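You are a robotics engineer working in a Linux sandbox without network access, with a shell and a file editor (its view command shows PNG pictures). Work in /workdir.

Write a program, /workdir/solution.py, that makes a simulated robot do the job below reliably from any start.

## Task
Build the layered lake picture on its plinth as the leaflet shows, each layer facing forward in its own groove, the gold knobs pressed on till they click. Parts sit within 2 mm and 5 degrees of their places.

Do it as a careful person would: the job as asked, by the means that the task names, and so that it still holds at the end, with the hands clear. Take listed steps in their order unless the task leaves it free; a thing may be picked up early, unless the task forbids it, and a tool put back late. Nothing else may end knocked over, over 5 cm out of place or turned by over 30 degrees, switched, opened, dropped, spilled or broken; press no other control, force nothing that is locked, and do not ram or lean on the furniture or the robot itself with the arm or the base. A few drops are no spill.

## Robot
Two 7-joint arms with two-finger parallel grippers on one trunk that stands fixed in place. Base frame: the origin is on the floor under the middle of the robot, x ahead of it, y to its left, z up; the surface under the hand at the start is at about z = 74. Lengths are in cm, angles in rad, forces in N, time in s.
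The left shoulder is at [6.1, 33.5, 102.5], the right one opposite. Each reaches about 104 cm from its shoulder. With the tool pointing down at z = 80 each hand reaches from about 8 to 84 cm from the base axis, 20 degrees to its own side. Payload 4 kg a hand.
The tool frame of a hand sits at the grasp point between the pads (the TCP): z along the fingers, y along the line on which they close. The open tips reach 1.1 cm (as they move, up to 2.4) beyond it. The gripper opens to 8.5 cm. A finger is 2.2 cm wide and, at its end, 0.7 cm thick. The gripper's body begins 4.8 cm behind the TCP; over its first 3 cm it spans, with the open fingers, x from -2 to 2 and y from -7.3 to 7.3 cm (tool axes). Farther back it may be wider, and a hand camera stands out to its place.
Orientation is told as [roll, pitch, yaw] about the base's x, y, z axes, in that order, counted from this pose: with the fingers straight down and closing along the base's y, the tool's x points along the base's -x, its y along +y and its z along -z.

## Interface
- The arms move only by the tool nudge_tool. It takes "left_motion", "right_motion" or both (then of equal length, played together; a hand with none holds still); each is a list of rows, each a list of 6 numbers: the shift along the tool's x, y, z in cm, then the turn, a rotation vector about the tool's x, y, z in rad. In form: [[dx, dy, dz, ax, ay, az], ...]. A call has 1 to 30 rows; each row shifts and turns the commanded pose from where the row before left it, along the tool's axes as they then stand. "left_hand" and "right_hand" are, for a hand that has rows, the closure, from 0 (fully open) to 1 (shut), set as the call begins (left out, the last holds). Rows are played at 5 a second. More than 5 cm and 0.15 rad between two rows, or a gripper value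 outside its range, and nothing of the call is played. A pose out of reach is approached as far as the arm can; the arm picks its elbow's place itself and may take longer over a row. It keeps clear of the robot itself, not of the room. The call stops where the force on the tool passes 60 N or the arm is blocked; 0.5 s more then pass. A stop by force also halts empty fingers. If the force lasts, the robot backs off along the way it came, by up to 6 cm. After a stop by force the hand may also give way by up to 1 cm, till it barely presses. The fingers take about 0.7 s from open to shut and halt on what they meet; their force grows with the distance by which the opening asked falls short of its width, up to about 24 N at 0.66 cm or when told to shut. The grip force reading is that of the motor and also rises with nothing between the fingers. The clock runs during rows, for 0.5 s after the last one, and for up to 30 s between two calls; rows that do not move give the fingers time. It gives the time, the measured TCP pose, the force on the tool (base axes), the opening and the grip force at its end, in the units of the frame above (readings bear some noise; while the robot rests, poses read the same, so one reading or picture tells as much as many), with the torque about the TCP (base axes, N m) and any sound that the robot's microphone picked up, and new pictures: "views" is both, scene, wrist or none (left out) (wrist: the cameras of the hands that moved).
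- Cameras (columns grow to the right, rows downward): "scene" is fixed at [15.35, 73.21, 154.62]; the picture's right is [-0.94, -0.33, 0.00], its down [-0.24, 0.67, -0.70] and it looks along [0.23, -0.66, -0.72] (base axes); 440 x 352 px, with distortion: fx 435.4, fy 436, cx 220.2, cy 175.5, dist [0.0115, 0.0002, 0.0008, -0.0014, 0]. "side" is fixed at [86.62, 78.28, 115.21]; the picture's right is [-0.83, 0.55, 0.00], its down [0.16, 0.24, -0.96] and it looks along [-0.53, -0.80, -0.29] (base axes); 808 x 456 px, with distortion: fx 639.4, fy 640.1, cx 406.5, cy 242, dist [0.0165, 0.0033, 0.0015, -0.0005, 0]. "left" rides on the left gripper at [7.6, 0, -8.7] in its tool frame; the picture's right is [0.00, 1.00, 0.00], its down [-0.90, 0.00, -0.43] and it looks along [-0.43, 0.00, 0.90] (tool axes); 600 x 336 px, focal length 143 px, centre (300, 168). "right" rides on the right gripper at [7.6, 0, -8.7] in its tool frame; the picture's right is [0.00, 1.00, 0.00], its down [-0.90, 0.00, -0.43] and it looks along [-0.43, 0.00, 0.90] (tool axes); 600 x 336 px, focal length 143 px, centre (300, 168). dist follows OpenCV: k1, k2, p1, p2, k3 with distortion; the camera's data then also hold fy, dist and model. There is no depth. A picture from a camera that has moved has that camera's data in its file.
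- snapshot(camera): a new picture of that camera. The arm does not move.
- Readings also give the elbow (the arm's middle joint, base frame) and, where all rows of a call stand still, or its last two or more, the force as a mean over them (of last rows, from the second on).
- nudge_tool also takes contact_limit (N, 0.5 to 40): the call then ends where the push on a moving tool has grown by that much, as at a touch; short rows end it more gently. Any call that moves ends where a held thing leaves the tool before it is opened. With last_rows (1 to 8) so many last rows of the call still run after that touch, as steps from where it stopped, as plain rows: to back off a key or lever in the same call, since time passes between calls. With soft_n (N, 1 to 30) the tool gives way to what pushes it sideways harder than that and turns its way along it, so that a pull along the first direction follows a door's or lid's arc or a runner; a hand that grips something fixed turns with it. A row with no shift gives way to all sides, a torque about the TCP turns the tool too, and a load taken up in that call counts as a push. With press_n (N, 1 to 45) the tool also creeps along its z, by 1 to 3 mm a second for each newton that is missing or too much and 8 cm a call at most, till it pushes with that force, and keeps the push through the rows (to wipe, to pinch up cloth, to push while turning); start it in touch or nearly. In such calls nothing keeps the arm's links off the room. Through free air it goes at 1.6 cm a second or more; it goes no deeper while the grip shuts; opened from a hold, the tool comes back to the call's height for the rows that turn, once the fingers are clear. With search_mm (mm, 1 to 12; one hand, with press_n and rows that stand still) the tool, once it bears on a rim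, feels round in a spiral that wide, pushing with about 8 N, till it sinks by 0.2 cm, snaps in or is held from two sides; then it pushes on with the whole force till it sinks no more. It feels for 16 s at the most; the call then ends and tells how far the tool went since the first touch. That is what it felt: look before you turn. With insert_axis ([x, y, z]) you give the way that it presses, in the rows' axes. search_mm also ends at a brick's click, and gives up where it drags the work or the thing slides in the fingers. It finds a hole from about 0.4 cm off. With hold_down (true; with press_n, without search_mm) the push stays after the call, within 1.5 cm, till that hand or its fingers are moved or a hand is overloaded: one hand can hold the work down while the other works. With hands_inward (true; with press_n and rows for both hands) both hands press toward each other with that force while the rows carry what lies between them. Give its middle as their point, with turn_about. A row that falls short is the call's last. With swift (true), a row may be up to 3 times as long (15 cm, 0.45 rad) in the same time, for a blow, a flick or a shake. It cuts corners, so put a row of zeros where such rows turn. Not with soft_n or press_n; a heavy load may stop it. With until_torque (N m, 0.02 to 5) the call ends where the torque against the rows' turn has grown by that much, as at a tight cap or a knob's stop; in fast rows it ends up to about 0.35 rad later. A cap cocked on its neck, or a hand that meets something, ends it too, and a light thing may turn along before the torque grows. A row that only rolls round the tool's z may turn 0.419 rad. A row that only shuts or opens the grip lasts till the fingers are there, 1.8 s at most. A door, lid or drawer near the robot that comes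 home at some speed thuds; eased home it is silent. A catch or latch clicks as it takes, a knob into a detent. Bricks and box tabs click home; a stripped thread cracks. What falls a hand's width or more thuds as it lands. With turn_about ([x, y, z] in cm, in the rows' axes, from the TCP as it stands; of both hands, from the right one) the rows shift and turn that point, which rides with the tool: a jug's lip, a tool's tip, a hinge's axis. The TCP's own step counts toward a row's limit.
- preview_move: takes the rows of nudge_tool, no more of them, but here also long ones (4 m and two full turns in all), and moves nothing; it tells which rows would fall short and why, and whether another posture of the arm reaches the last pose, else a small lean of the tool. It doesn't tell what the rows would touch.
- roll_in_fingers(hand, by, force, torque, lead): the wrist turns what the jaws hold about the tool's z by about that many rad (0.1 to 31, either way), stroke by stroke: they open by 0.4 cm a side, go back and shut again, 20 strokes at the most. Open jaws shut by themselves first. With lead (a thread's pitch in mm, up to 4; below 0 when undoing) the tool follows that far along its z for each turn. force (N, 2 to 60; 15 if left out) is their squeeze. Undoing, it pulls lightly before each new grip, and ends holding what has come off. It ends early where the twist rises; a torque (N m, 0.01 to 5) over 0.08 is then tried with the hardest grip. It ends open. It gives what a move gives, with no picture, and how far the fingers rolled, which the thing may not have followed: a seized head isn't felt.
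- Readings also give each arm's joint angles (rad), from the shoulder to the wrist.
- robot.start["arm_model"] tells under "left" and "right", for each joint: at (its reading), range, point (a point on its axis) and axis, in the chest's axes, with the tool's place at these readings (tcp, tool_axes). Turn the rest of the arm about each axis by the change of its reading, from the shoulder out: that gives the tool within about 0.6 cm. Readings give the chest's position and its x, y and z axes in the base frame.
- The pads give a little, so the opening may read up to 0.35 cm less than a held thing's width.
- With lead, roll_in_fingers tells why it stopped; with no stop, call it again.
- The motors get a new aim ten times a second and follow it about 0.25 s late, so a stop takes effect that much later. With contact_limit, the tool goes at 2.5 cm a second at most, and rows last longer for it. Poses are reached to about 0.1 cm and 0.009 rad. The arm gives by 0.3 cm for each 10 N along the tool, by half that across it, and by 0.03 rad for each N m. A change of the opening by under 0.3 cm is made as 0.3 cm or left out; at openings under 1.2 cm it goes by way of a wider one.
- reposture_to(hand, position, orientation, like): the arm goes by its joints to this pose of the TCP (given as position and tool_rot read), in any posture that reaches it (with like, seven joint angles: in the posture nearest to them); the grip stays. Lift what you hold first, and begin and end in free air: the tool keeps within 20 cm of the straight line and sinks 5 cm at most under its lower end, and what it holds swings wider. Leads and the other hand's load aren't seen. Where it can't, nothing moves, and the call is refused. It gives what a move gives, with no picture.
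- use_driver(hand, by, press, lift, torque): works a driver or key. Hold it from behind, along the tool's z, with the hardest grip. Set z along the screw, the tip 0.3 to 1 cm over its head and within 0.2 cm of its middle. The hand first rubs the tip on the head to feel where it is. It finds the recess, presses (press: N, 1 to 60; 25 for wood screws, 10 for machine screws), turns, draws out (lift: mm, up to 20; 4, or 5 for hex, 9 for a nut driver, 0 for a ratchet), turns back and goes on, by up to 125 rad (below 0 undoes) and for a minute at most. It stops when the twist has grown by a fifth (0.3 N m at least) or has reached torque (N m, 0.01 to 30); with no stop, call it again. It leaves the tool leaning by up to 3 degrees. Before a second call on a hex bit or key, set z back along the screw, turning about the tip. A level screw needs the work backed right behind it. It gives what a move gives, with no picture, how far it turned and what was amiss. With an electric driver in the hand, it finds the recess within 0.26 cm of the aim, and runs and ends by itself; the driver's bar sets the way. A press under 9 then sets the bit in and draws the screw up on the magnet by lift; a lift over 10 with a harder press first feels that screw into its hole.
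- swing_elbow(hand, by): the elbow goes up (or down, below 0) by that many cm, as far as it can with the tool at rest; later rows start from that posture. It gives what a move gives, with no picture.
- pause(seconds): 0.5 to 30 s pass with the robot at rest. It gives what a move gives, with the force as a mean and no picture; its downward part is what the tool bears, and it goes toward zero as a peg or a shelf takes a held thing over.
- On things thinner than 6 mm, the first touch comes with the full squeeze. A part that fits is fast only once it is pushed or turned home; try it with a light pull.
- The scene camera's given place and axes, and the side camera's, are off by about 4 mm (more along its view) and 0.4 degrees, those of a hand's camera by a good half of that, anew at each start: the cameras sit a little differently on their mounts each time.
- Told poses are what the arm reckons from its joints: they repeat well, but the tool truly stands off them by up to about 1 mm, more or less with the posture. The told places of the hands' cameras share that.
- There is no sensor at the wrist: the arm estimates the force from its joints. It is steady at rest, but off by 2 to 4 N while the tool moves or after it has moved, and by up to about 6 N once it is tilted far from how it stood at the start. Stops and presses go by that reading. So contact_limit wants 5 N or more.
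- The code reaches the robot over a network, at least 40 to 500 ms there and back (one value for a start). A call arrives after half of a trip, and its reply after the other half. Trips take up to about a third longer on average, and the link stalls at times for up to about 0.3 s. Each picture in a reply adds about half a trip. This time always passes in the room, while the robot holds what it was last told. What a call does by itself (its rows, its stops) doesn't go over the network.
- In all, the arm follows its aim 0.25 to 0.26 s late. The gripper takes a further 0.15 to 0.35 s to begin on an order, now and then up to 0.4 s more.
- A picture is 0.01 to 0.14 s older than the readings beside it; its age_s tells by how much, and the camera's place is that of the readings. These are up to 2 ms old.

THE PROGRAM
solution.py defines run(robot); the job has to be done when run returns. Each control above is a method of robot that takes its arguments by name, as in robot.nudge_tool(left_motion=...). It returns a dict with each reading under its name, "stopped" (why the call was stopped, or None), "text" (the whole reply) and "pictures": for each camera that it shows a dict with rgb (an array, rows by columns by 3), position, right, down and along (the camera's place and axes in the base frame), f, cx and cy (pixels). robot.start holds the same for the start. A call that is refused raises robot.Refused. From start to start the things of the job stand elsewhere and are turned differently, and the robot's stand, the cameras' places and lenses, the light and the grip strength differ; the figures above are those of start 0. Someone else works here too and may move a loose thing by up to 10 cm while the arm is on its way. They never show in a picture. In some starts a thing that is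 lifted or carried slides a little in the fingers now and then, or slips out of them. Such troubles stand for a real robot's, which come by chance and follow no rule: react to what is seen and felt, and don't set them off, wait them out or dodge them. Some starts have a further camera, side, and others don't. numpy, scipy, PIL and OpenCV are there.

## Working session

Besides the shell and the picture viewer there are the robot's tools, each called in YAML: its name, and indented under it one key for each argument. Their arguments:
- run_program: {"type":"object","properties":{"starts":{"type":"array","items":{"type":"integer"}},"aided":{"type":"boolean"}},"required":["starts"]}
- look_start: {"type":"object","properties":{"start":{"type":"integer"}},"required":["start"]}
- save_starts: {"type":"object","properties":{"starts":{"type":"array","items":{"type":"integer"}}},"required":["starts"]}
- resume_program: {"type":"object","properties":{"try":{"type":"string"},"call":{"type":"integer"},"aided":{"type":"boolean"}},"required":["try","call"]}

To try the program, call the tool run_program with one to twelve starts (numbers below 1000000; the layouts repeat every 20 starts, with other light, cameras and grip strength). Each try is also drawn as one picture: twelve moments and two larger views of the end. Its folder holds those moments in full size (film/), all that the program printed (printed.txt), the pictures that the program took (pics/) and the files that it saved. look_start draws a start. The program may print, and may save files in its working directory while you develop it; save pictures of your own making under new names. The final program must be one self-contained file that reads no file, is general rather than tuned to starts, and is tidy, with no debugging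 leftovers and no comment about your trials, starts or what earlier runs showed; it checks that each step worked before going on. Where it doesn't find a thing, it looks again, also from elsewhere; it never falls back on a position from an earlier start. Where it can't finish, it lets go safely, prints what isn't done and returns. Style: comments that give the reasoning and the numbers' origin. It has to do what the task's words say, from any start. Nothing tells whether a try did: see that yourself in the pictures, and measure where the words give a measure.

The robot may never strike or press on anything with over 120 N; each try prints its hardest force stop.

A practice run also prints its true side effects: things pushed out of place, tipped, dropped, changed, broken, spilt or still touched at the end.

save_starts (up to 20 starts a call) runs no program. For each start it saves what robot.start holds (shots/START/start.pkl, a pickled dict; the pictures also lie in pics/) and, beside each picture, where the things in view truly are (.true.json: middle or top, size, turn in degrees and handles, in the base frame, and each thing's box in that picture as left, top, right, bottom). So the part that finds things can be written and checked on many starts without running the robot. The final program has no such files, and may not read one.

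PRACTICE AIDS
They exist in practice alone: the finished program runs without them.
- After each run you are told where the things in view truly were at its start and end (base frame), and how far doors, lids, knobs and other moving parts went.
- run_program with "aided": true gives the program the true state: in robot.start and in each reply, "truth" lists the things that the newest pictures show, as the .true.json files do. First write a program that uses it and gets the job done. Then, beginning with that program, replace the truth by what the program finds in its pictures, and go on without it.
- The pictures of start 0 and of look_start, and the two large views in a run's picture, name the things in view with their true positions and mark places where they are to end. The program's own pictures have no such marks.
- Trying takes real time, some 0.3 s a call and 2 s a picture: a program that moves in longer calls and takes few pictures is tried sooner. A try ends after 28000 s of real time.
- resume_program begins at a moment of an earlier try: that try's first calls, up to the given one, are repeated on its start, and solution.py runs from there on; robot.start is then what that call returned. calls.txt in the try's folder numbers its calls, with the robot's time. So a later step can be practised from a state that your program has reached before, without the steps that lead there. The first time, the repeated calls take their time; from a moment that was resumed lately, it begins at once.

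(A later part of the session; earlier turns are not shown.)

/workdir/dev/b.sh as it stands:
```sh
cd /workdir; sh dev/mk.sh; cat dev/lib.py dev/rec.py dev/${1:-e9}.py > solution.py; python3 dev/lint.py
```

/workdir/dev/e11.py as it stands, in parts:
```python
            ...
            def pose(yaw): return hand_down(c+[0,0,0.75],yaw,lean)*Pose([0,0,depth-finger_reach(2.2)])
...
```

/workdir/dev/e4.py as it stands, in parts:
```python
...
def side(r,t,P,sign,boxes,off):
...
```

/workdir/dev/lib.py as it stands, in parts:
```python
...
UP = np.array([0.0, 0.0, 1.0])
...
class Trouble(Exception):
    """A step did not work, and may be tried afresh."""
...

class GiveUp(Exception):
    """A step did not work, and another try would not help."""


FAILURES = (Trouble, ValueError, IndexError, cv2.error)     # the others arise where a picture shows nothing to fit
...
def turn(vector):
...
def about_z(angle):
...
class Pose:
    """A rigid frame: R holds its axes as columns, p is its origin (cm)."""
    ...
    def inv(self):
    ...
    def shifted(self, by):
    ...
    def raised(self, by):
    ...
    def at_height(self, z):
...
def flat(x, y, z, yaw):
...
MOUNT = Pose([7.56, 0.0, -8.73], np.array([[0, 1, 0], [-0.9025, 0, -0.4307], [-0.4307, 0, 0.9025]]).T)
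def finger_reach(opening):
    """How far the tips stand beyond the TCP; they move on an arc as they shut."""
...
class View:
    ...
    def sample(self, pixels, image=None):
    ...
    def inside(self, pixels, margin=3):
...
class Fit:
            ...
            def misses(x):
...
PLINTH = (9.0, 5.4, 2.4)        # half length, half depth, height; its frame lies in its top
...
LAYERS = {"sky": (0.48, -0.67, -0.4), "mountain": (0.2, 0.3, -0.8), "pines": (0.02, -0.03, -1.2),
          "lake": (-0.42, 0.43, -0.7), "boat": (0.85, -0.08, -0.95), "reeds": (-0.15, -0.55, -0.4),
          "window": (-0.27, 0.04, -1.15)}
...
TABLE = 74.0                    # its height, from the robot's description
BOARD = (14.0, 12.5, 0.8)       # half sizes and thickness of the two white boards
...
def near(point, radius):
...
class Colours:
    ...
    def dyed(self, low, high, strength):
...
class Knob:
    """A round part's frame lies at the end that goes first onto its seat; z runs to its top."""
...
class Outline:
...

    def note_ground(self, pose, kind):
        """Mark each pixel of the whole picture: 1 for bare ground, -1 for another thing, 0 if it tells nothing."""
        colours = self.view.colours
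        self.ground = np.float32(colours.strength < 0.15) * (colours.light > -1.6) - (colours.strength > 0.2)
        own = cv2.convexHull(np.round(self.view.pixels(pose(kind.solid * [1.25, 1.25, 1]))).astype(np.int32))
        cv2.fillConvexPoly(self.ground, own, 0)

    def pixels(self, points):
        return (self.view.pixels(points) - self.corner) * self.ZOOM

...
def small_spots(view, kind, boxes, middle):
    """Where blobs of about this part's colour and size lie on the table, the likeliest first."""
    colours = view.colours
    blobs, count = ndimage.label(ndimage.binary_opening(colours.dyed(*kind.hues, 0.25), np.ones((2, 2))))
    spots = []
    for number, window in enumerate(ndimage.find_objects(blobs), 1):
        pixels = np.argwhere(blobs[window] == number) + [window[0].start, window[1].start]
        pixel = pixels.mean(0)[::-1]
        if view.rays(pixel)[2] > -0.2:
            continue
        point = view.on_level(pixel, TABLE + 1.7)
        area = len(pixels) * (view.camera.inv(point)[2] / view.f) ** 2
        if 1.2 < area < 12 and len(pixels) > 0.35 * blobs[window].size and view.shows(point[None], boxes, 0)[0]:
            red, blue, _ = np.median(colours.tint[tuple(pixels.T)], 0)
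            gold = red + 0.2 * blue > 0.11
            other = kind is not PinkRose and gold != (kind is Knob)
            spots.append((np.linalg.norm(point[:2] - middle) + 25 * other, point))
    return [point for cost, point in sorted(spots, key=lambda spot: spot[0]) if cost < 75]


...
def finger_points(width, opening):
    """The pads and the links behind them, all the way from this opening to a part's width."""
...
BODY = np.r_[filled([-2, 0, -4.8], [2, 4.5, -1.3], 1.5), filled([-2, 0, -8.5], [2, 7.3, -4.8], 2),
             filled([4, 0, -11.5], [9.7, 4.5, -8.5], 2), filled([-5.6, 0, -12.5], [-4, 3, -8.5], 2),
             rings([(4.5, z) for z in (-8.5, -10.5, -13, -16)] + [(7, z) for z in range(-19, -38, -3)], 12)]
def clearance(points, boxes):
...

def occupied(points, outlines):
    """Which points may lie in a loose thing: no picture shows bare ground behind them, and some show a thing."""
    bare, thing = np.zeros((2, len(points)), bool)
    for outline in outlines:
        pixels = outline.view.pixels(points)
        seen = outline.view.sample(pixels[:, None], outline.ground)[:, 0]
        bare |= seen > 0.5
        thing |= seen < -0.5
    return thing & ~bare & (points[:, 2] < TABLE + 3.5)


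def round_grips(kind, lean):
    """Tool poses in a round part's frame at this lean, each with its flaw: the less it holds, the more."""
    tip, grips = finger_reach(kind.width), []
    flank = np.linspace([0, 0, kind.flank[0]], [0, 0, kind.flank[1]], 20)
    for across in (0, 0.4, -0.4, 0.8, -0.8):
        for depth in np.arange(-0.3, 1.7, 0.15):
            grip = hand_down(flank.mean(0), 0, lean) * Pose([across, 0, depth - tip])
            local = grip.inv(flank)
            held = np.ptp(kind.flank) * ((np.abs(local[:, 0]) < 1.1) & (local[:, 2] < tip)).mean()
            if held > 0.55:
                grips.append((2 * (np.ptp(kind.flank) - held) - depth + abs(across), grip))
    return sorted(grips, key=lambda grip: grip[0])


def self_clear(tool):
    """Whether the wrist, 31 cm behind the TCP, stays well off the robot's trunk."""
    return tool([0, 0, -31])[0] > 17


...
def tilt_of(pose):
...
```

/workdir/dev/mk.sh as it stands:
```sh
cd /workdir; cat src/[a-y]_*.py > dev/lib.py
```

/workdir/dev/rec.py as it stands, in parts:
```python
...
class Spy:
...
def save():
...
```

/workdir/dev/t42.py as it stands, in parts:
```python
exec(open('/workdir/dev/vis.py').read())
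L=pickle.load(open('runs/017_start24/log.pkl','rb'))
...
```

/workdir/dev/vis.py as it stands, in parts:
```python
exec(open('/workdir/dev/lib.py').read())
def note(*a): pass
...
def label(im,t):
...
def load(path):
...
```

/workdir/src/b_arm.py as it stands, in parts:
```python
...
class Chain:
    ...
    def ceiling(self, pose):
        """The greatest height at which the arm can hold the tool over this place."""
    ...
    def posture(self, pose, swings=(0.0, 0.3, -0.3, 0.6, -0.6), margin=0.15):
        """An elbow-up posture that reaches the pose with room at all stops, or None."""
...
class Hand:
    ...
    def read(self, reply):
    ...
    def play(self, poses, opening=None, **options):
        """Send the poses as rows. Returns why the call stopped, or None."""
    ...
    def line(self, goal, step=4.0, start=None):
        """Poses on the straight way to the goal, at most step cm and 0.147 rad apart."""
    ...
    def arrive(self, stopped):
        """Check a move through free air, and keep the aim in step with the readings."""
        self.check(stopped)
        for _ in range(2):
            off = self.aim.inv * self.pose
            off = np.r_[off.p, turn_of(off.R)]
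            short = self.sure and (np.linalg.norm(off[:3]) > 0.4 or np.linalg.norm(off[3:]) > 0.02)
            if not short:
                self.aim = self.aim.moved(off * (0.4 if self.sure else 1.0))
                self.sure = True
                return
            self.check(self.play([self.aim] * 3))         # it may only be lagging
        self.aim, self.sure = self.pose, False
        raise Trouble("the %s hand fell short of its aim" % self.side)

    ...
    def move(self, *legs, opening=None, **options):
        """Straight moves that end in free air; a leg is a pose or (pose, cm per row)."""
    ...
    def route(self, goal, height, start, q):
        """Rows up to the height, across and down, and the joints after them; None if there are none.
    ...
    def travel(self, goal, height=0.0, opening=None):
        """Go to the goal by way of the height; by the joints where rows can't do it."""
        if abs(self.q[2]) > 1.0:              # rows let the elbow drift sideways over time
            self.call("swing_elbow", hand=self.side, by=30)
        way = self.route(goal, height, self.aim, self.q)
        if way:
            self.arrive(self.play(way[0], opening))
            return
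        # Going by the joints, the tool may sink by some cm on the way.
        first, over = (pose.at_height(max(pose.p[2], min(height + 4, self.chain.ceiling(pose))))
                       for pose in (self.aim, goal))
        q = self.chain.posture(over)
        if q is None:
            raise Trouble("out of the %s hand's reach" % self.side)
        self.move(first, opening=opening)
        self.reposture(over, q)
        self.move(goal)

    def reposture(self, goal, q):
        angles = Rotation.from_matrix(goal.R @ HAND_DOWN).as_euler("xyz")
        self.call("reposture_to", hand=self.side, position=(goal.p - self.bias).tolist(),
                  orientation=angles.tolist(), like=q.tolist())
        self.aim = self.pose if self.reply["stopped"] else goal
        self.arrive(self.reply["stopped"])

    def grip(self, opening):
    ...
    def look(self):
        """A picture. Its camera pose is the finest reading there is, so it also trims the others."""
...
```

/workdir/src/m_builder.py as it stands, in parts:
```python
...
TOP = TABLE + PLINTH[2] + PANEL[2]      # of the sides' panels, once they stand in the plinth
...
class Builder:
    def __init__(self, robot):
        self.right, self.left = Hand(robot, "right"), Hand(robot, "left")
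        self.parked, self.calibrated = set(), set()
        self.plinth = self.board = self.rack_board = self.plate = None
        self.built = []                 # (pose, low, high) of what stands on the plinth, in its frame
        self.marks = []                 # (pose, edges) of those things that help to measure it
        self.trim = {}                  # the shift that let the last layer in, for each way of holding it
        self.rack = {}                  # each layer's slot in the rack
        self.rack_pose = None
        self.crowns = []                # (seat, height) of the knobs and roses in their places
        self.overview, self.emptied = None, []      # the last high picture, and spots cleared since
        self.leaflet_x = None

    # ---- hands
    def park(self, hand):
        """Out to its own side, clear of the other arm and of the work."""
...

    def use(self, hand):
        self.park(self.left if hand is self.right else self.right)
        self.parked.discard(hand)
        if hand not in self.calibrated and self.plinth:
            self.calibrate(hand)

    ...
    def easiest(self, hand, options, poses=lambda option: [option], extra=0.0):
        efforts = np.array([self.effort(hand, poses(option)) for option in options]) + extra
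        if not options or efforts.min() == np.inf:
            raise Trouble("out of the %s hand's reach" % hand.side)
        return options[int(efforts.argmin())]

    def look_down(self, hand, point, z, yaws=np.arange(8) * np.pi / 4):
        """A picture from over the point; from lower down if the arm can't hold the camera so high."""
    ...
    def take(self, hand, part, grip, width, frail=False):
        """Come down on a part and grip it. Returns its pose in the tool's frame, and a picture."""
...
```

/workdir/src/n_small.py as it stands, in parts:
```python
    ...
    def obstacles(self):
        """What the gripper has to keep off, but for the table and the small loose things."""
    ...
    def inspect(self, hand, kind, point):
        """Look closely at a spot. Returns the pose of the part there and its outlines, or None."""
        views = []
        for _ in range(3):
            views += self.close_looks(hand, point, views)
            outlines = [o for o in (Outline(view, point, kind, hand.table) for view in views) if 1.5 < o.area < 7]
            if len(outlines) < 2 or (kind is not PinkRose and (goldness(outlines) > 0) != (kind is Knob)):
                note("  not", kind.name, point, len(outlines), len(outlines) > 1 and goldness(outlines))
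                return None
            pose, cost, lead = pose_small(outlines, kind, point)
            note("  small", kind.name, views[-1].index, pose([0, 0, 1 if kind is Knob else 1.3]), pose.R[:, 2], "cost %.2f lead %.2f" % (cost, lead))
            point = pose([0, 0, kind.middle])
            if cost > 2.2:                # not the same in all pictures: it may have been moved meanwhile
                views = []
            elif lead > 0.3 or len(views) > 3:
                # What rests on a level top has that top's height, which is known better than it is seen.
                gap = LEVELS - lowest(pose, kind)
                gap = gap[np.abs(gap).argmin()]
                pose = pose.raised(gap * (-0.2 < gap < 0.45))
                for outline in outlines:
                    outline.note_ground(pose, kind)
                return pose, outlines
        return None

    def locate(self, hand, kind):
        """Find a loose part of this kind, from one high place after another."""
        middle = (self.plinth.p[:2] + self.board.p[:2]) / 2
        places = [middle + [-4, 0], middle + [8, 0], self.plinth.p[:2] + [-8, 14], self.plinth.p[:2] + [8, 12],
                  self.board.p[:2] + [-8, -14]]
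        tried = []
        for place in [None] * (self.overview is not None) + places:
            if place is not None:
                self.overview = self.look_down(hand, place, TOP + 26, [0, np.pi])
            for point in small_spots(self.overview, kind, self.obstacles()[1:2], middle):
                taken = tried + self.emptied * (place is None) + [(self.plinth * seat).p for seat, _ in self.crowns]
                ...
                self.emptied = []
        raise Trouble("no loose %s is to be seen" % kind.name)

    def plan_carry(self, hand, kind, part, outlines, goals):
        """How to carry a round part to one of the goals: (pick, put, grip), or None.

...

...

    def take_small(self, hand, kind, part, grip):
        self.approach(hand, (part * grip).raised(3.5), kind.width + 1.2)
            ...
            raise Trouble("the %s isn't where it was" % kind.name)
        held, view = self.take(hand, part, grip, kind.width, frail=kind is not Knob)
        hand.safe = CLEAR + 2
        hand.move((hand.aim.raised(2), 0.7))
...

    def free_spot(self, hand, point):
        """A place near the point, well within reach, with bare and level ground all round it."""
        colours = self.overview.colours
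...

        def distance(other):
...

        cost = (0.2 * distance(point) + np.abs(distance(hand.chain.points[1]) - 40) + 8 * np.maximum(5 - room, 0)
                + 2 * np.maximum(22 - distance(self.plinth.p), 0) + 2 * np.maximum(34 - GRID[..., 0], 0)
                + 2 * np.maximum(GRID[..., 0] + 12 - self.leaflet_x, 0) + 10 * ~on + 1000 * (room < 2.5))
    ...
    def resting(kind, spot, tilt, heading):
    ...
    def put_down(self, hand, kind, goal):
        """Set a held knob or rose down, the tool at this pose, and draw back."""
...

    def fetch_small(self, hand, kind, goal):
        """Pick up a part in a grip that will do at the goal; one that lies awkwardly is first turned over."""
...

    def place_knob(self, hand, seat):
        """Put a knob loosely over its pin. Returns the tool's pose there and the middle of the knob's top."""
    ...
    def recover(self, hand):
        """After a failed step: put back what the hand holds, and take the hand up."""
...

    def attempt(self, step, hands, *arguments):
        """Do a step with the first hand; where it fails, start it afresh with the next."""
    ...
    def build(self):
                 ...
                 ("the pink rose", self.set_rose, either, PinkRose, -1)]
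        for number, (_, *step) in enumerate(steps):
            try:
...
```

```bash
cd /workdir; python3 - <<'E'
def sub(p,a,b,n=1):
    s=open(p).read(); assert s.count(a)>=1,(p,a); open(p,'w').write(s.replace(a,b))
sub('src/a_head.py','''class GiveUp(Exception):''','''class Awkward(Trouble):
    """This hand can't get at something; the other one may."""


class GiveUp(Exception):''')
s=open('src/b_arm.py').read()
i=s.index('        way = self.route(goal, height, self.aim, self.q)\n        if way:'); j=s.index('    def reposture(')
s=s[:i]+'''        way = self.route(goal, height, self.aim, self.q)
        if way:
            self.arrive(self.play(way[0], opening))
            return

        def high(pose):                       # going by the joints, the tool may sink by some cm on the way
            return pose.at_height(max(pose.p[2], min(height + 4, self.chain.ceiling(pose))))

        # The change of posture ends over the goal, or nearer to the place where the arm has most freedom.
        inward = (self.chain.points[1] * [1, 0.7, 0] + [36, 0, 0] - goal.p) * [1, 1, 0]
        for share in (0, 0.3, 0.6, 1):
            via = high(goal.shifted(share * inward))
            q = self.chain.posture(via)
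            if q is not None and (share == 0 or self.route(goal, height, via, q)):
                self.move(high(self.aim), opening=opening)
                self.reposture(via, q)
                self.arrive(self.play(self.route(goal, height, via, q)[0] if share else self.line(goal)))
                return
        raise Awkward("out of the %s hand's reach" % self.side)

'''+s[j:]
s=s.replace('raise Trouble("the %s hand fell short','raise Awkward("the %s hand fell short')
open('src/b_arm.py','w').write(s)
sub('src/m_builder.py','''raise Trouble("out of the %s hand's reach" % hand.side)''','''raise Awkward("out of the %s hand's reach" % hand.side)''')

s=open('src/f_small.py').read()
i=s.index('    def note_ground('); j=s.index('    def pixels(self, points):\n        return (self.view.pixels')
s=s[:i]+s[j:]
i=s.index('def occupied('); j=s.index('def round_grips(')
s=s[:i]+'''class Ground:
    """What the pictures show of the other loose things round a small part."""

    def __init__(self, views, pose, kind):
        self.maps = []
        for view in views:
            # 1 for bare ground, -1 for a thing, 0 for the part itself and for deep shade.
            colours = view.colours
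            marks = np.float32(colours.strength < 0.15) * (colours.light > -1.6) - (colours.strength > 0.2)
            own = cv2.convexHull(np.round(view.pixels(pose(kind.solid * [1.25, 1.25, 1]))).astype(np.int32))
            self.maps.append((view, cv2.fillConvexPoly(marks, own, 0)))

    def occupied(self, points):
        """How many points may lie in a thing: no picture shows bare ground behind them, and some show a thing."""
        points = points[points[:, 2] < TABLE + 3.5]
        bare, thing = np.zeros((2, len(points)), bool)
        for view, marks in self.maps if len(points) else []:
            pixels = view.pixels(points)
            seen = view.sample(pixels[:, None], marks)[:, 0] * view.inside(pixels)
            bare |= seen > 0.5
            thing |= seen < -0.5
        return (thing & ~bare).sum()


'''+s[j:]
s=s.replace('''def self_clear(tool):''','''def end_grips():
    """A lying knob can also be taken by its two ends, though only to be laid down elsewhere."""
    level_tool = Pose([0, 0, Knob.middle], turn([np.pi / 2, 0, 0]))
    return [(3 - depth + abs(across), level_tool * flat(0, 0, 0, yaw) * Pose([across, 0, depth - finger_reach(Knob.height)]))
            for depth in (0.7, 0.3) for across in (0, 0.4, -0.4, 0.8, -0.8) for yaw in (0, np.pi)]


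def self_clear(tool):''')
s=s.replace("blobs, count = ndimage.label(ndimage.binary_opening(colours.dyed(*kind.hues, 0.25)","blobs, _ = ndimage.label(ndimage.binary_opening(colours.dyed(*kind.hues, 0.25)")
open('src/f_small.py','w').write(s)

s=open('src/n_small.py').read()
s=s.replace('''                for outline in outlines:
                    outline.note_ground(pose, kind)
                return pose, outlines
''','''                return pose, Ground([outline.view for outline in outlines] + [self.overview], pose, kind)
''').replace("Returns the pose of the part there and its outlines, or None.","Returns the pose of the part there and the ground round it, or None.")
s=s.replace('raise Trouble("no loose %s is to be seen"','raise Awkward("no loose %s is to be seen"')
i=s.index('    def plan_carry('); j=s.index('    def take_small(')
s=s[:i]+'''    def plan_carry(self, hand, kind, part, ground, goals):
        """How to carry a round part to one of the goals: (pick, put, grip), or None.

        The tool leans against the part's axis; about that axis it is free to turn, at both ends.
        """
        boxes, best = self.obstacles(), (np.inf, None)
        fingers, wide = finger_points(kind.width, kind.width + 1.2), finger_points(kind.width, kind.width + 2) * [1.4, 1, 1]
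        spins = [flat(0, 0, 0, yaw) for yaw in np.radians(np.arange(0, 360, 20))]
        seat = self.plinth.inv(goals[0].p)
        seat = abs(seat[0]) < PLINTH[0] and abs(seat[1]) < PLINTH[1]

        def ends(places, grip, seat):
            found = []
            for place in (place * spin for place in places for spin in spins):
                tool = place * grip
                if tool.R[2, 2] > -np.cos(0.9) or abs(tool.R[2, 1]) > 0.35:
                    continue
                # From the seat the hand also steps aside, to bring the camera over it.
                poses = [tool, tool * Pose(-MOUNT.p * [1, 1, 0])] if seat else [tool]
                rise = min(hand.chain.ceiling(pose) - pose.p[2] for pose in poses)
                room = clearance(tool(BODY), boxes) if rise > 4 else 0
                q = hand.chain.posture(tool.raised(2), margin=0.25) if room > 0.7 and self_clear(tool) else None
                if q is not None and (seat or not ground.occupied(tool(BODY))):
                    cost = 4 * max(abs(q[6]) - 2.2, 0) + 30 * bool(q[2]) + 30 * (1 + tool.R[2, 2]) + 20 * abs(tool.R[2, 1])
                    crowd = 0 if seat else ground.occupied(tool(wide))
                    found.append((cost + 6 * max(2 - room, 0) + 0.3 * max(10 - rise, 0) + 0.3 * crowd, q[6], place))
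            return found

        def free(ends, grip, seat):
            return [end for end in ends for points in [(end[2] * grip)(fingers)]
                    if clearance(points, boxes) > 0.12 and (seat or not ground.occupied(points))]

        tilts = np.radians([tilt_of(part), tilt_of(goals[0])])
        families = [(30 * (1 - np.cos(abs(lean) - tilts)).max(), round_grips(kind, lean))
                    for lean in np.radians(sorted(np.arange(-172.5, 181, 7.5), key=abs))
                    if np.abs(abs(lean) - tilts).max() < 0.9]
        if kind is Knob and np.abs(np.cos(tilts)).max() < 0.1:
            families += [(0, end_grips(yaw)) for yaw in (0, np.pi)]
        for least, grips in families:
            if not grips or least + 8 * grips[0][0] > best[0]:
                continue
            picks = ends([part], grips[len(grips) // 3][1], False)
            puts = ends(goals, grips[len(grips) // 3][1], seat) if picks else []
            for flaw, grip in grips if puts else []:
                if 8 * flaw > best[0]:
                    break
                starts = free(picks, grip, False)
                pairs = [(a[0] + b[0] + 8 * flaw + 0.7 * abs(a[1] - b[1]) + 0.5 * abs(a[1] - hand.q[6] - hand.q[2]), (a[2], b[2], grip))
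                         for b in (free(puts, grip, seat) if starts else []) for a in starts]
                best = min([best] + pairs, key=lambda option: option[0])
        return best[1]

'''+s[j:]
s=s.replace('''    def free_spot(self, hand, point):
        """A place near the point, well within reach, with bare and level ground all round it."""''','''    def free_spot(self, hand, point, shunned):
        """A place near the point with bare and level ground all round it, well within the right hand's reach."""''')
s=s.replace('''        cost = (0.2 * distance(point) + np.abs(distance(hand.chain.points[1]) - 40) + 8 * np.maximum(5 - room, 0)
''','''        for other in shunned:
            room[near(other, 6)] = 0
        cost = (0.2 * distance(point) + np.abs(distance(self.right.chain.points[1]) - 40) + 8 * np.maximum(6 - room, 0)
                + 3 * np.maximum(distance(hand.chain.points[1]) - 64, 0)
''')
i=s.index('    def fetch_small('); j=s.index('    def place_knob(')
s=s[:i]+'''    def plan_step(self, hand, kind, part, ground, goal, shunned):
        """The next carry, (pick, put, grip), and whether it ends short of the goal."""
        def onward(part):
            # Only a standing knob can be held deep enough in the pads for its pin.
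            lying = kind is Knob and tilt_of(part) > 20
            return self.plan_carry(hand, kind, part, ground, [self.resting(kind, spot, 0, 0) if lying else goal]), lying

        spot = self.free_spot(hand, part.p, shunned)
        way, detour = onward(part)
        if way:
            return way, detour
        shunned.append(part([0, 0, kind.middle]))
        spot = self.free_spot(hand, part.p, shunned)
        for tilt in kind.rests:
            rests = [self.resting(kind, spot, tilt, heading) for heading in range(0, 360 if tilt else 1, 45)]
            good = [rest for rest in rests if onward(rest)[0]]
            way = self.plan_carry(hand, kind, part, ground, good) if good else None
            way = way or self.plan_carry(hand, kind, part, ground, rests)
            if way:
                return way, True
        raise Awkward("the %s can't be gripped as it lies" % kind.name)

    def fetch_small(self, hand, kind, goal):
        """Pick up a part in a grip that will do at the goal; one that lies awkwardly is first turned over."""
        found, shunned = self.locate(hand, kind), []
        for _ in range(5):
            (pick, put, grip), detour = self.plan_step(hand, kind, *found, goal, shunned)
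            note("  way", detour, put.p, "lean %.0f pick %.0f put %.0f" % (180 - tilt_of(grip), 180 - tilt_of(pick * grip), 180 - tilt_of(put * grip)), grip.R[2, 0] < 0, grip.inv([0, 0, np.mean(kind.flank)]))
            held, view = self.take_small(hand, kind, pick, grip)
            if not detour:
                return held, put, view
            self.put_down(hand, kind, put * held.inv)
            self.emptied = [point for point in self.emptied if np.linalg.norm(point - put.p) > 4]
            found = self.inspect(hand, kind, put([0, 0, kind.middle])) if hand is self.right else None
            if found is None:       # the left hand only brings it over to the right, which has the better reach
                raise Awkward("the %s has to be looked for again" % kind.name)
        raise Awkward("the %s can't be gripped as it lies" % kind.name)

'''+s[j:]
open('src/n_small.py','w').write(s)
sub('src/f_small.py','''def end_grips():''','''def end_grips(yaw):''')
sub('src/f_small.py','''    level_tool = Pose([0, 0, Knob.middle], turn([np.pi / 2, 0, 0]))
    return [(3 - depth + abs(across), level_tool * flat(0, 0, 0, yaw) * Pose([across, 0, depth - finger_reach(Knob.height)]))
            for depth in (0.7, 0.3) for across in (0, 0.4, -0.4, 0.8, -0.8) for yaw in (0, np.pi)]''','''    middle = Pose([0, 0, Knob.middle], turn([0, np.pi / 2, 0]) @ about_z(yaw + np.pi / 2))
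    return sorted(((1.5 - depth + abs(across), middle * Pose([across, 0, depth - finger_reach(Knob.height)]))
                   for depth in (0.7, 0.3) for across in (0, 0.4, -0.4, 0.8, -0.8)), key=lambda grip: grip[0])''')
E
python3 - <<'E'
exec(open('/workdir/dev/vis.py').read().replace("exec(open('/workdir/dev/lib.py').read())","import os;os.system('sh /workdir/dev/mk.sh');exec(open('/workdir/dev/lib.py').read())"))
print(end_grips(0)[0][1].R, end_grips(np.pi)[0][1].R)
E
```

```text
[[ 0. -0.  1.]
 [ 1.  0.  0.]
 [-0.  1.  0.]] [[-0.  0.  1.]
 [-1. -0.  0.]
 [ 0. -1.  0.]]
```

```bash
cd /workdir; python3 - <<'E'
s=open('src/n_small.py').read()
i=s.index('    def attempt('); j=s.index('        for number, (_, *step)')
s=s[:i]+'''    def attempt(self, step, hand, *arguments):
        """Do a step; where it fails, start it afresh. A knob or rose may then go to the other hand."""
        small = step in (self.set_knob, self.set_rose)
        for _ in range(9 if small else 5):
            try:
                self.use(hand)
                note("==", step.__name__, arguments, hand.side, hand.robot.n, "t%.0f" % hand.robot.t)
                return step(hand, *arguments)
            except FAILURES as why:
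                reason = why
                note("!!", step.__name__, why, hand.robot.n, traceback.format_exc()[-400:] * (not isinstance(why, Trouble)))
                print("!!", step.__name__, why)
                with suppress(*FAILURES):
                    hand.look()
                    self.recover(hand)
                if small and isinstance(why, Awkward):
                    hand = self.other(hand)
        raise GiveUp(reason)

    def build(self):
        right, left = self.right, self.left
        steps = [("the look at the kit", self.survey, right),
                 ("the first side", self.set_side, right),
                 ("the second side", self.set_side, right),
                 *(("the %s layer" % name, self.set_layer, left, name) for name in LAYERS),
                 ("the top plate", self.set_plate, right),
                 ("the left knob", self.set_knob, right, -1),
                 ("the right knob", self.set_knob, right, 1),
                 ("the green rose", self.set_rose, right, GreenRose, 1),
                 ("the pink rose", self.set_rose, right, PinkRose, -1)]
'''+s[j:]
open('src/n_small.py','w').write(s)
s=open('src/m_builder.py').read()
s=s.replace('''    def use(self, hand):
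        self.park(self.left if hand is self.right else self.right)''','''    def other(self, hand):
        return self.left if hand is self.right else self.right

    def use(self, hand):
        self.park(self.other(hand))''')
open('src/m_builder.py','w').write(s)
E
sh dev/b.sh
cat > dev/t43.py <<'E'
# offline coverage of the small-part planner
exec(open('dev/vis.py').read())
class R: pass
rng=np.random.default_rng(int(sys.argv[1]))
for s in sys.argv[2:]:
    L=load(f'runs/017_start{s}'); T={}
    k=[i for i,e in enumerate(L) if 'locate' in e['tag']][0]
    for e in L[:k+1]:
        for u in e['truth'] or []: T[u['name']]=u
    r=R(); r.start=pickle.load(open(f'shots/{int(s)%20}/start.pkl','rb')); b=Builder(r)
    P = lambda n, z: flat(*T[n]['centre'][:2], z, np.radians(T[n]['yaw']))
    b.plinth, b.board, b.rack_board = P('picture plinth', 76.4), P('picture frame board', 74.8) * flat(0,0,0,np.pi/2), P('picture layer board', 74.8) * flat(0,0,0,np.pi/2)
    b.leaflet_x=b.board.p[0]+16; b.overview=L[k]['v']
    small=[np.array(t['centre']) for t in L[k]['truth'] if 'rose' in t['name'] or 'knob' in t['name']]
    n=0
    while n<14:
        kind=[Knob,PinkRose][n%2]; tilt=rng.choice(kind.tilts+kind.tilts[1:2]); c=small[rng.integers(len(small))]+np.r_[rng.uniform(-9,9,2),0]
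        loc=b.board.inv(c); on=(np.abs(loc[:2])<BOARD[:2]).all(); c[2]=74.8 if on else 74
        pose=b.resting(kind,c,tilt,rng.uniform(0,360)).raised(0.05)
        if c[0]<20 or min(x.distance(pose(kind.solid)).min() for x in b.obstacles()[:2]+b.obstacles()[3:]+([] if on else b.obstacles()[2:3]))<=0.01: continue
        G=Ground([b.overview],pose,kind)
        if Ground([b.overview],Pose([0,0,0]),kind).occupied(pose(kind.solid)): continue
        n+=1; goal=b.plinth*(Pose([6.95,1.4,10.5]) if kind is Knob else Pose([-4,-3.5,-0.75])); out=[]; t0=time.time()
        for h in (b.right,b.left):
            try:
                (pick,put,grip),d=b.plan_step(h,kind,pose,G,goal,[]); ln=lambda p:round(np.degrees(np.arccos(-p.R[2,2])))
                out.append('%s %s pick %d put %d tilt %d at %s%s'%(h.side[0],d,ln(pick*grip),ln(put*grip),tilt_of(put),put.p[:2].round(),' END'*(abs(grip.R[2,1])>0.9))); break
            except Trouble as e: out.append(h.side[0]+' NONE')
        print(s,kind.name[:4],tilt,c.round(1),'pl',b.plinth.inv(c)[:2].round(1),*out,'%.0fs'%(time.time()-t0),flush=True)
E
(timeout 560 python3 dev/t43.py 1 18 24 > /tmp/a.txt 2>&1 &  timeout 560 python3 dev/t43.py 2 13 6 > /tmp/b.txt 2>&1; wait); cat /tmp/a.txt /tmp/b.txt | cut -c1-130
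```

```text
never used: ['TRUTH', 'os', 'run', 'truth']
Traceback (most recent call last):
  File "/workdir/dev/t43.py", line 27, in <module>
    out.append('%s %s pick %d put %d tilt %d at %s%s'%(h.side[0],d,ln(pick*grip),ln(put*grip),tilt_of(put),put.p[:2].round(),' END
                                                                                                                             ~~~~~
TypeError: can't multiply sequence by non-int of type 'numpy.bool'
Traceback (most recent call last):
  File "/workdir/dev/t43.py", line 27, in <module>
    out.append('%s %s pick %d put %d tilt %d at %s%s'%(h.side[0],d,ln(pick*grip),ln(put*grip),tilt_of(put),put.p[:2].round(),' END
                                                                                                                             ~~~~~
TypeError: can't multiply sequence by non-int of type 'numpy.bool'
```

```bash
cd /workdir; sed -i "s/' END'\*(abs(grip.R\[2,1\])>0.9)/' END'*int(abs(grip.R[2,1])>0.9)/" dev/t43.py; (timeout 560 python3 dev/t43.py 1 18 24 > /tmp/a.txt 2>&1 &  timeout 560 python3 dev/t43.py 2 13 6 > /tmp/b.txt 2>&1; wait); cat /tmp/a.txt /tmp/b.txt | cut -c1-130
```

```text
18 gold 90 [ 42.2 -33.2  74.8] pl [-13.4 -29.8] r True pick 8 put 8 tilt 90 at [ 41. -26.] 4s
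18 pink 62 [ 41.  -38.7  74.8] pl [-15.9 -35. ] r True pick 18 put 2 tilt 62 at [ 43. -31.] 4s
18 gold 90 [ 45.5 -17.4  74.8] pl [ -6.7 -15.2] r True pick 0 put 0 tilt 90 at [ 42. -28.] 3s
18 pink 0 [ 44.4 -28.   74.8] pl [-10.1 -25.2] r False pick 23 put 23 tilt 0 at [45. -5.] 1s
18 gold 180 [ 55.7 -11.8  74. ] pl [  4.5 -12. ] r True pick 45 put 45 tilt 90 at [ 41. -27.] 2s
18 pink 90 [ 39.1 -24.8  74.8] pl [-14.6 -20.9] r False pick 45 put 45 tilt 0 at [45. -5.] 0s
18 gold 90 [ 40.4 -25.1  74.8] pl [-13.3 -21.6] r True pick 45 put 45 tilt 0 at [ 42. -27.] 0s
18 pink 0 [53.  -8.8 74. ] pl [ 2.5 -8.5] r False pick 23 put 23 tilt 0 at [45. -5.] 0s
18 gold 90 [ 52.6 -17.7  74.8] pl [  0.2 -17. ] r True pick 0 put 0 tilt 90 at [ 41. -27.] END 4s
18 pink 180 [ 26.9 -32.6  74. ] pl [-28.2 -25.8] r True pick 38 put 28 tilt 114 at [ 42. -29.] 4s
18 gold 90 [ 44.5 -32.8  74.8] pl [-11.2 -30. ] r True pick 0 put 0 tilt 90 at [ 42. -26.] 3s
18 pink 62 [ 56.7 -34.   74.8] pl [  0.5 -33.9] r False pick 17 put 45 tilt 0 at [45. -5.] 0s
18 gold 90 [ 41.6 -20.9  74.8] pl [-11.2 -17.7] r True pick 20 put 0 tilt 90 at [ 41. -28.] 4s
18 pink 0 [ 32.5 -31.8  74. ] pl [-22.6 -26.2] r False pick 23 put 23 tilt 0 at [45. -5.] 1s
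24 gold 180 [ 31.2 -27.7  74.8] pl [-15.8  21.9] r True pick 45 put 45 tilt 90 at [ 39. -35.] 2s
24 pink 180 [ 32.5 -22.   74.8] pl [-11.5  18. ] r NONE l NONE 4s
24 gold 180 [ 25.3 -24.2  74.8] pl [-9.9 25.4] r True pick 45 put 45 tilt 90 at [ 39. -35.] 2s
24 pink 0 [ 26.2 -10.   74. ] pl [ 2.1 17.8] r False pick 23 put 23 tilt 0 at [48. -5.] 1s
24 gold 90 [ 24.4 -15.2  74. ] pl [-1.6 21.8] r True pick 0 put 0 tilt 90 at [ 38. -33.] END 3s
24 pink 0 [ 38.7 -20.4  74.8] pl [-13.1  11.9] r False pick 23 put 23 tilt 0 at [48. -5.] 1s
24 gold 0 [ 32.6 -26.7  74.8] pl [-15.7  20.2] r False pick 0 put 0 tilt 0 at [38.  2.] 2s
24 pink 62 [ 37.7 -30.4  74.8] pl [-21.4  17.6] r False pick 40 put 23 tilt 0 at [48. -5.] 0s
24 gold 90 [ 36.8 -26.8  74.8] pl [-17.7  16.6] r True pick 0 put 0 tilt 90 at [ 39. -33.] 3s
24 pink 0 [33.9 -5.6 74. ] pl [2.2 8.8] r False pick 23 put 23 tilt 0 at [48. -5.] 0s
24 gold 180 [ 34.  -27.4  74.8] pl [-16.9  19.3] r True pick 45 put 45 tilt 90 at [ 39. -35.] 3s
24 pink 90 [ 29.9 -25.   74.8] pl [-12.8  21.8] r True pick 15 put 13 tilt 62 at [ 38. -35.] 3s
24 gold 90 [ 20.2 -22.4  74. ] pl [-5.9 29. ] r True pick 38 put 38 tilt 90 at [ 39. -35.] 3s
24 pink 180 [ 28.2 -24.6  74.8] pl [-11.7  23.1] r True pick 30 put 36 tilt 114 at [ 39. -35.] 3s
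13 gold 90 [ 37.4 -13.6  74.8] pl [  4.1 -22.8] r True pick 0 put 0 tilt 90 at [ 40. -28.] END 4s
13 pink 62 [ 35.7 -22.1  74.8] pl [  6.3 -31.1] r False pick 32 put 30 tilt 0 at [39.  7.] 0s
13 gold 180 [ 44.  -20.7  74.8] pl [ 13.2 -26.2] r True pick 45 put 45 tilt 90 at [ 41. -27.] 2s
13 pink 62 [26.2 -8.1 74.8] pl [ -8.4 -22.6] r True pick 19 put 9 tilt 62 at [ 41. -29.] 3s
13 gold 90 [ 41.2 -12.3  74.8] pl [  6.9 -19.8] r True pick 45 put 45 tilt 0 at [ 41. -28.] 0s
13 pink 90 [ 37.9 -13.9  74.8] pl [  4.6 -22.8] r True pick 15 put 13 tilt 62 at [ 39. -29.] 3s
13 gold 180 [ 33.3 -10.   74.8] pl [ -1.2 -21.3] r NONE l NONE 4s
13 pink 90 [24.9 -0.2 74. ] pl [-13.  -16.1] r True pick 8 put 21 tilt 62 at [ 41. -29.] 3s
13 gold 0 [ 28.7 -16.1  74.8] pl [ -2.7 -28.8] r False pick 0 put 0 tilt 0 at [51.  7.] 1s
13 pink 62 [28.9 -8.2 74.8] pl [ -5.9 -21.5] r NONE l NONE 13s
13 gold 90 [ 36.4 -18.2  74.8] pl [  5.2 -27.3] r True pick 45 put 45 tilt 0 at [ 41. -28.] 0s
13 pink 0 [ 30.6 -25.   74.8] pl [  3. -36.] r False pick 23 put 23 tilt 0 at [39.  7.] 2s
13 gold 180 [ 43.2 -19.2  74.8] pl [ 11.7 -25.2] r NONE l NONE 6s
13 pink 62 [24.2 -4.  74. ] pl [-12.  -19.8] r NONE l NONE 13s
6 gold 180 [39.4 -6.4 74. ] pl [-18.1  -5.5] r True pick 45 put 45 tilt 90 at [ 45. -23.] 2s
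6 pink 0 [45.8 -2.1 74. ] pl [-10.8  -2.9] r False pick 38 put 38 tilt 0 at [53. -1.] 0s
6 gold 0 [ 45.8 -18.6  74.8] pl [-14.8 -18.9] r False pick 0 put 0 tilt 0 at [62.  6.] 1s
6 pink 90 [41.5 -1.1 74. ] pl [-14.7  -0.9] r False pick 45 put 45 tilt 0 at [53. -1.] 0s
6 gold 90 [ 31.  -27.8  74. ] pl [-31.4 -24.2] r True pick 0 put 0 tilt 90 at [ 46. -24.] 3s
6 pink 180 [ 35.5 -23.8  74. ] pl [-26.  -21.4] r True pick 23 put 43 tilt 114 at [ 45. -25.] 3s
6 gold 180 [ 52.6 -17.7  74.8] pl [ -8.  -19.7] r True pick 45 put 45 tilt 90 at [ 44. -23.] 2s
6 pink 0 [ 42.1 -18.5  74.8] pl [-18.3 -17.9] r False pick 23 put 23 tilt 0 at [53. -1.] 1s
6 gold 0 [36.2 -1.2 74. ] pl [-19.9   0.3] r False pick 0 put 0 tilt 0 at [62.  6.] 1s
6 pink 62 [45.1 -7.6 74. ] pl [-12.8  -8.1] r NONE l NONE 7s
6 gold 180 [ 44.6 -20.   74.8] pl [-16.3 -19.9] r True pick 45 put 45 tilt 90 at [ 49. -24.] 2s
6 pink 90 [42.6 -1.3 74. ] pl [-13.7  -1.3] r True pick 21 put 21 tilt 62 at [ 45. -24.] 3s
6 gold 0 [36.1 -2.9 74. ] pl [-20.4  -1.3] r False pick 0 put 0 tilt 0 at [62.  6.] 1s
6 pink 90 [40.6 -2.5 74. ] pl [-16.  -2.] r True pick 15 put 13 tilt 62 at [ 45. -21.] 3s
```

```bash
cd /workdir; python3 - <<'E'
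def sub(p,a,b,n=1):
    s=open(p).read(); assert s.count(a)>=1,(p,a); open(p,'w').write(s.replace(a,b))
p='src/n_small.py'
sub(p,"def plan_carry(self, hand, kind, part, ground, goals):","def plan_carry(self, hand, kind, part, ground, goals, doubt):")
sub(p,'''about that axis it is free to turn, at both ends.
''','''about that axis it is free to turn, at both ends.
        At most doubt points of the gripper may lie where the pictures leave open if there is room.
''')
sub(p,"(seat or not ground.occupied(tool(BODY)))","(seat or ground.occupied(tool(BODY)) <= doubt / 8)")
sub(p,"(seat or not ground.occupied(points))]","(seat or ground.occupied(points) <= doubt)]")
sub(p,'''                    crowd = 0 if seat else ground.occupied(tool(wide))
''','''                    crowd = 0 if seat else ground.occupied(tool(wide))
                    cost += 60 * sum(np.linalg.norm(miss.p - tool.p) < 2 and abs(miss.R[:, 1] @ tool.R[:, 1]) > 0.9
                                     and miss.R[:, 2] @ tool.R[:, 2] > 0.95 for miss in self.misses)
''')
sub(p,'''        held, view = self.take(hand, part, grip, kind.width, frail=kind is not Knob)
''','''        self.misses.append(part * grip)
        held, view = self.take(hand, part, grip, kind.width, frail=kind is not Knob)
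        self.misses.pop()
''')
s=open(p).read()
i=s.index('        def onward(part):'); j=s.index('    def fetch_small(')
s=s[:i]+'''        def carry(part, goals):
            return self.plan_carry(hand, kind, part, ground, goals, doubt) if goals else None

        def lying(part):                # only a standing knob can be held deep enough in the pads for its pin
            return kind is Knob and tilt_of(part) > 20

        def onward(part):
            return carry(part, [self.resting(kind, spot, 0, 0) if lying(part) else goal])

        for doubt in (0, 8, 32):
            spot = self.free_spot(hand, part.p, shunned)
            way = onward(part)
            if way:
                return way, lying(part)
            shunned.append(part([0, 0, kind.middle]))
            spot = self.free_spot(hand, part.p, shunned)
            for tilt in kind.rests:
                rests = [self.resting(kind, spot, tilt, heading) for heading in range(0, 360 if tilt else 1, 45)]
                way = carry(part, rests) and (carry(part, [rest for rest in rests if onward(rest)]) or carry(part, rests))
                if way:
                    return way, True
        raise Awkward("the %s can't be gripped as it lies" % kind.name)

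'''+s[j:]
open(p,'w').write(s)
sub('src/m_builder.py','''        self.leaflet_x = None
''','''        self.misses = []                # tool poses at which a knob or rose could not be gripped
        self.leaflet_x = None
''')
E
sh dev/b.sh;  (timeout 560 python3 dev/t43.py 1 18 24 > /tmp/a.txt 2>&1 &  timeout 560 python3 dev/t43.py 2 13 6 > /tmp/b.txt 2>&1; wait); cat /tmp/a.txt /tmp/b.txt | cut -c1-130 | grep -v " [0-5]s$"
```

```text
never used: ['TRUTH', 'os', 'run', 'truth']
18 gold 90 [ 41.6 -20.9  74.8] pl [-11.2 -17.7] r True pick 20 put 0 tilt 90 at [ 41. -28.] 6s
13 pink 62 [24.2 -4.  74. ] pl [-12.  -19.8] r True pick 2 put 2 tilt 62 at [ 42. -29.] 9s
6 pink 62 [45.1 -7.6 74. ] pl [-12.8  -8.1] r True pick 13 put 13 tilt 62 at [ 45. -24.] 9s
```

```bash
cd /workdir; cat > dev/e12.py <<'E'

class Dev(Builder):
    def attempt(self, step, hand, *arguments):
        if step in (self.set_side, self.set_layer, self.set_plate):
            def once(hand, *a):
                try: return step(hand, *a)
                except Lost:
                    p = hand.pose.p.copy(); note('LOST', step.__name__, a, p); print('LOST', step.__name__, a, p.round(1), hand.robot.n)
                    self.recover(hand)
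                    for d in ([-5, 0], [5, 0]): self.look_down(hand, p[:2] + d, TOP + 27)
                    note([t for t in hand.robot.truth if t['tilt'] > 2 and t['size'][0] != 2.4])
                    if a: self.rack_pose = self.rack_pose
            once.__name__ = step.__name__
            try: return super().attempt(once, hand, *arguments)
            except GiveUp as why: print('GAVE UP', why); return
        try: return super().attempt(step, hand, *arguments)
        except GiveUp as why: print('GAVE UP', why)

def run(robot):
    robot=Spy(robot)
    try: Dev(robot).build()
    except Exception:
        note(traceback.format_exc()[-900:]); print('CRASH')
    finally: save()
E
sh dev/b.sh e12
```

```text
never used: ['TRUTH', 'os', 'run']
```

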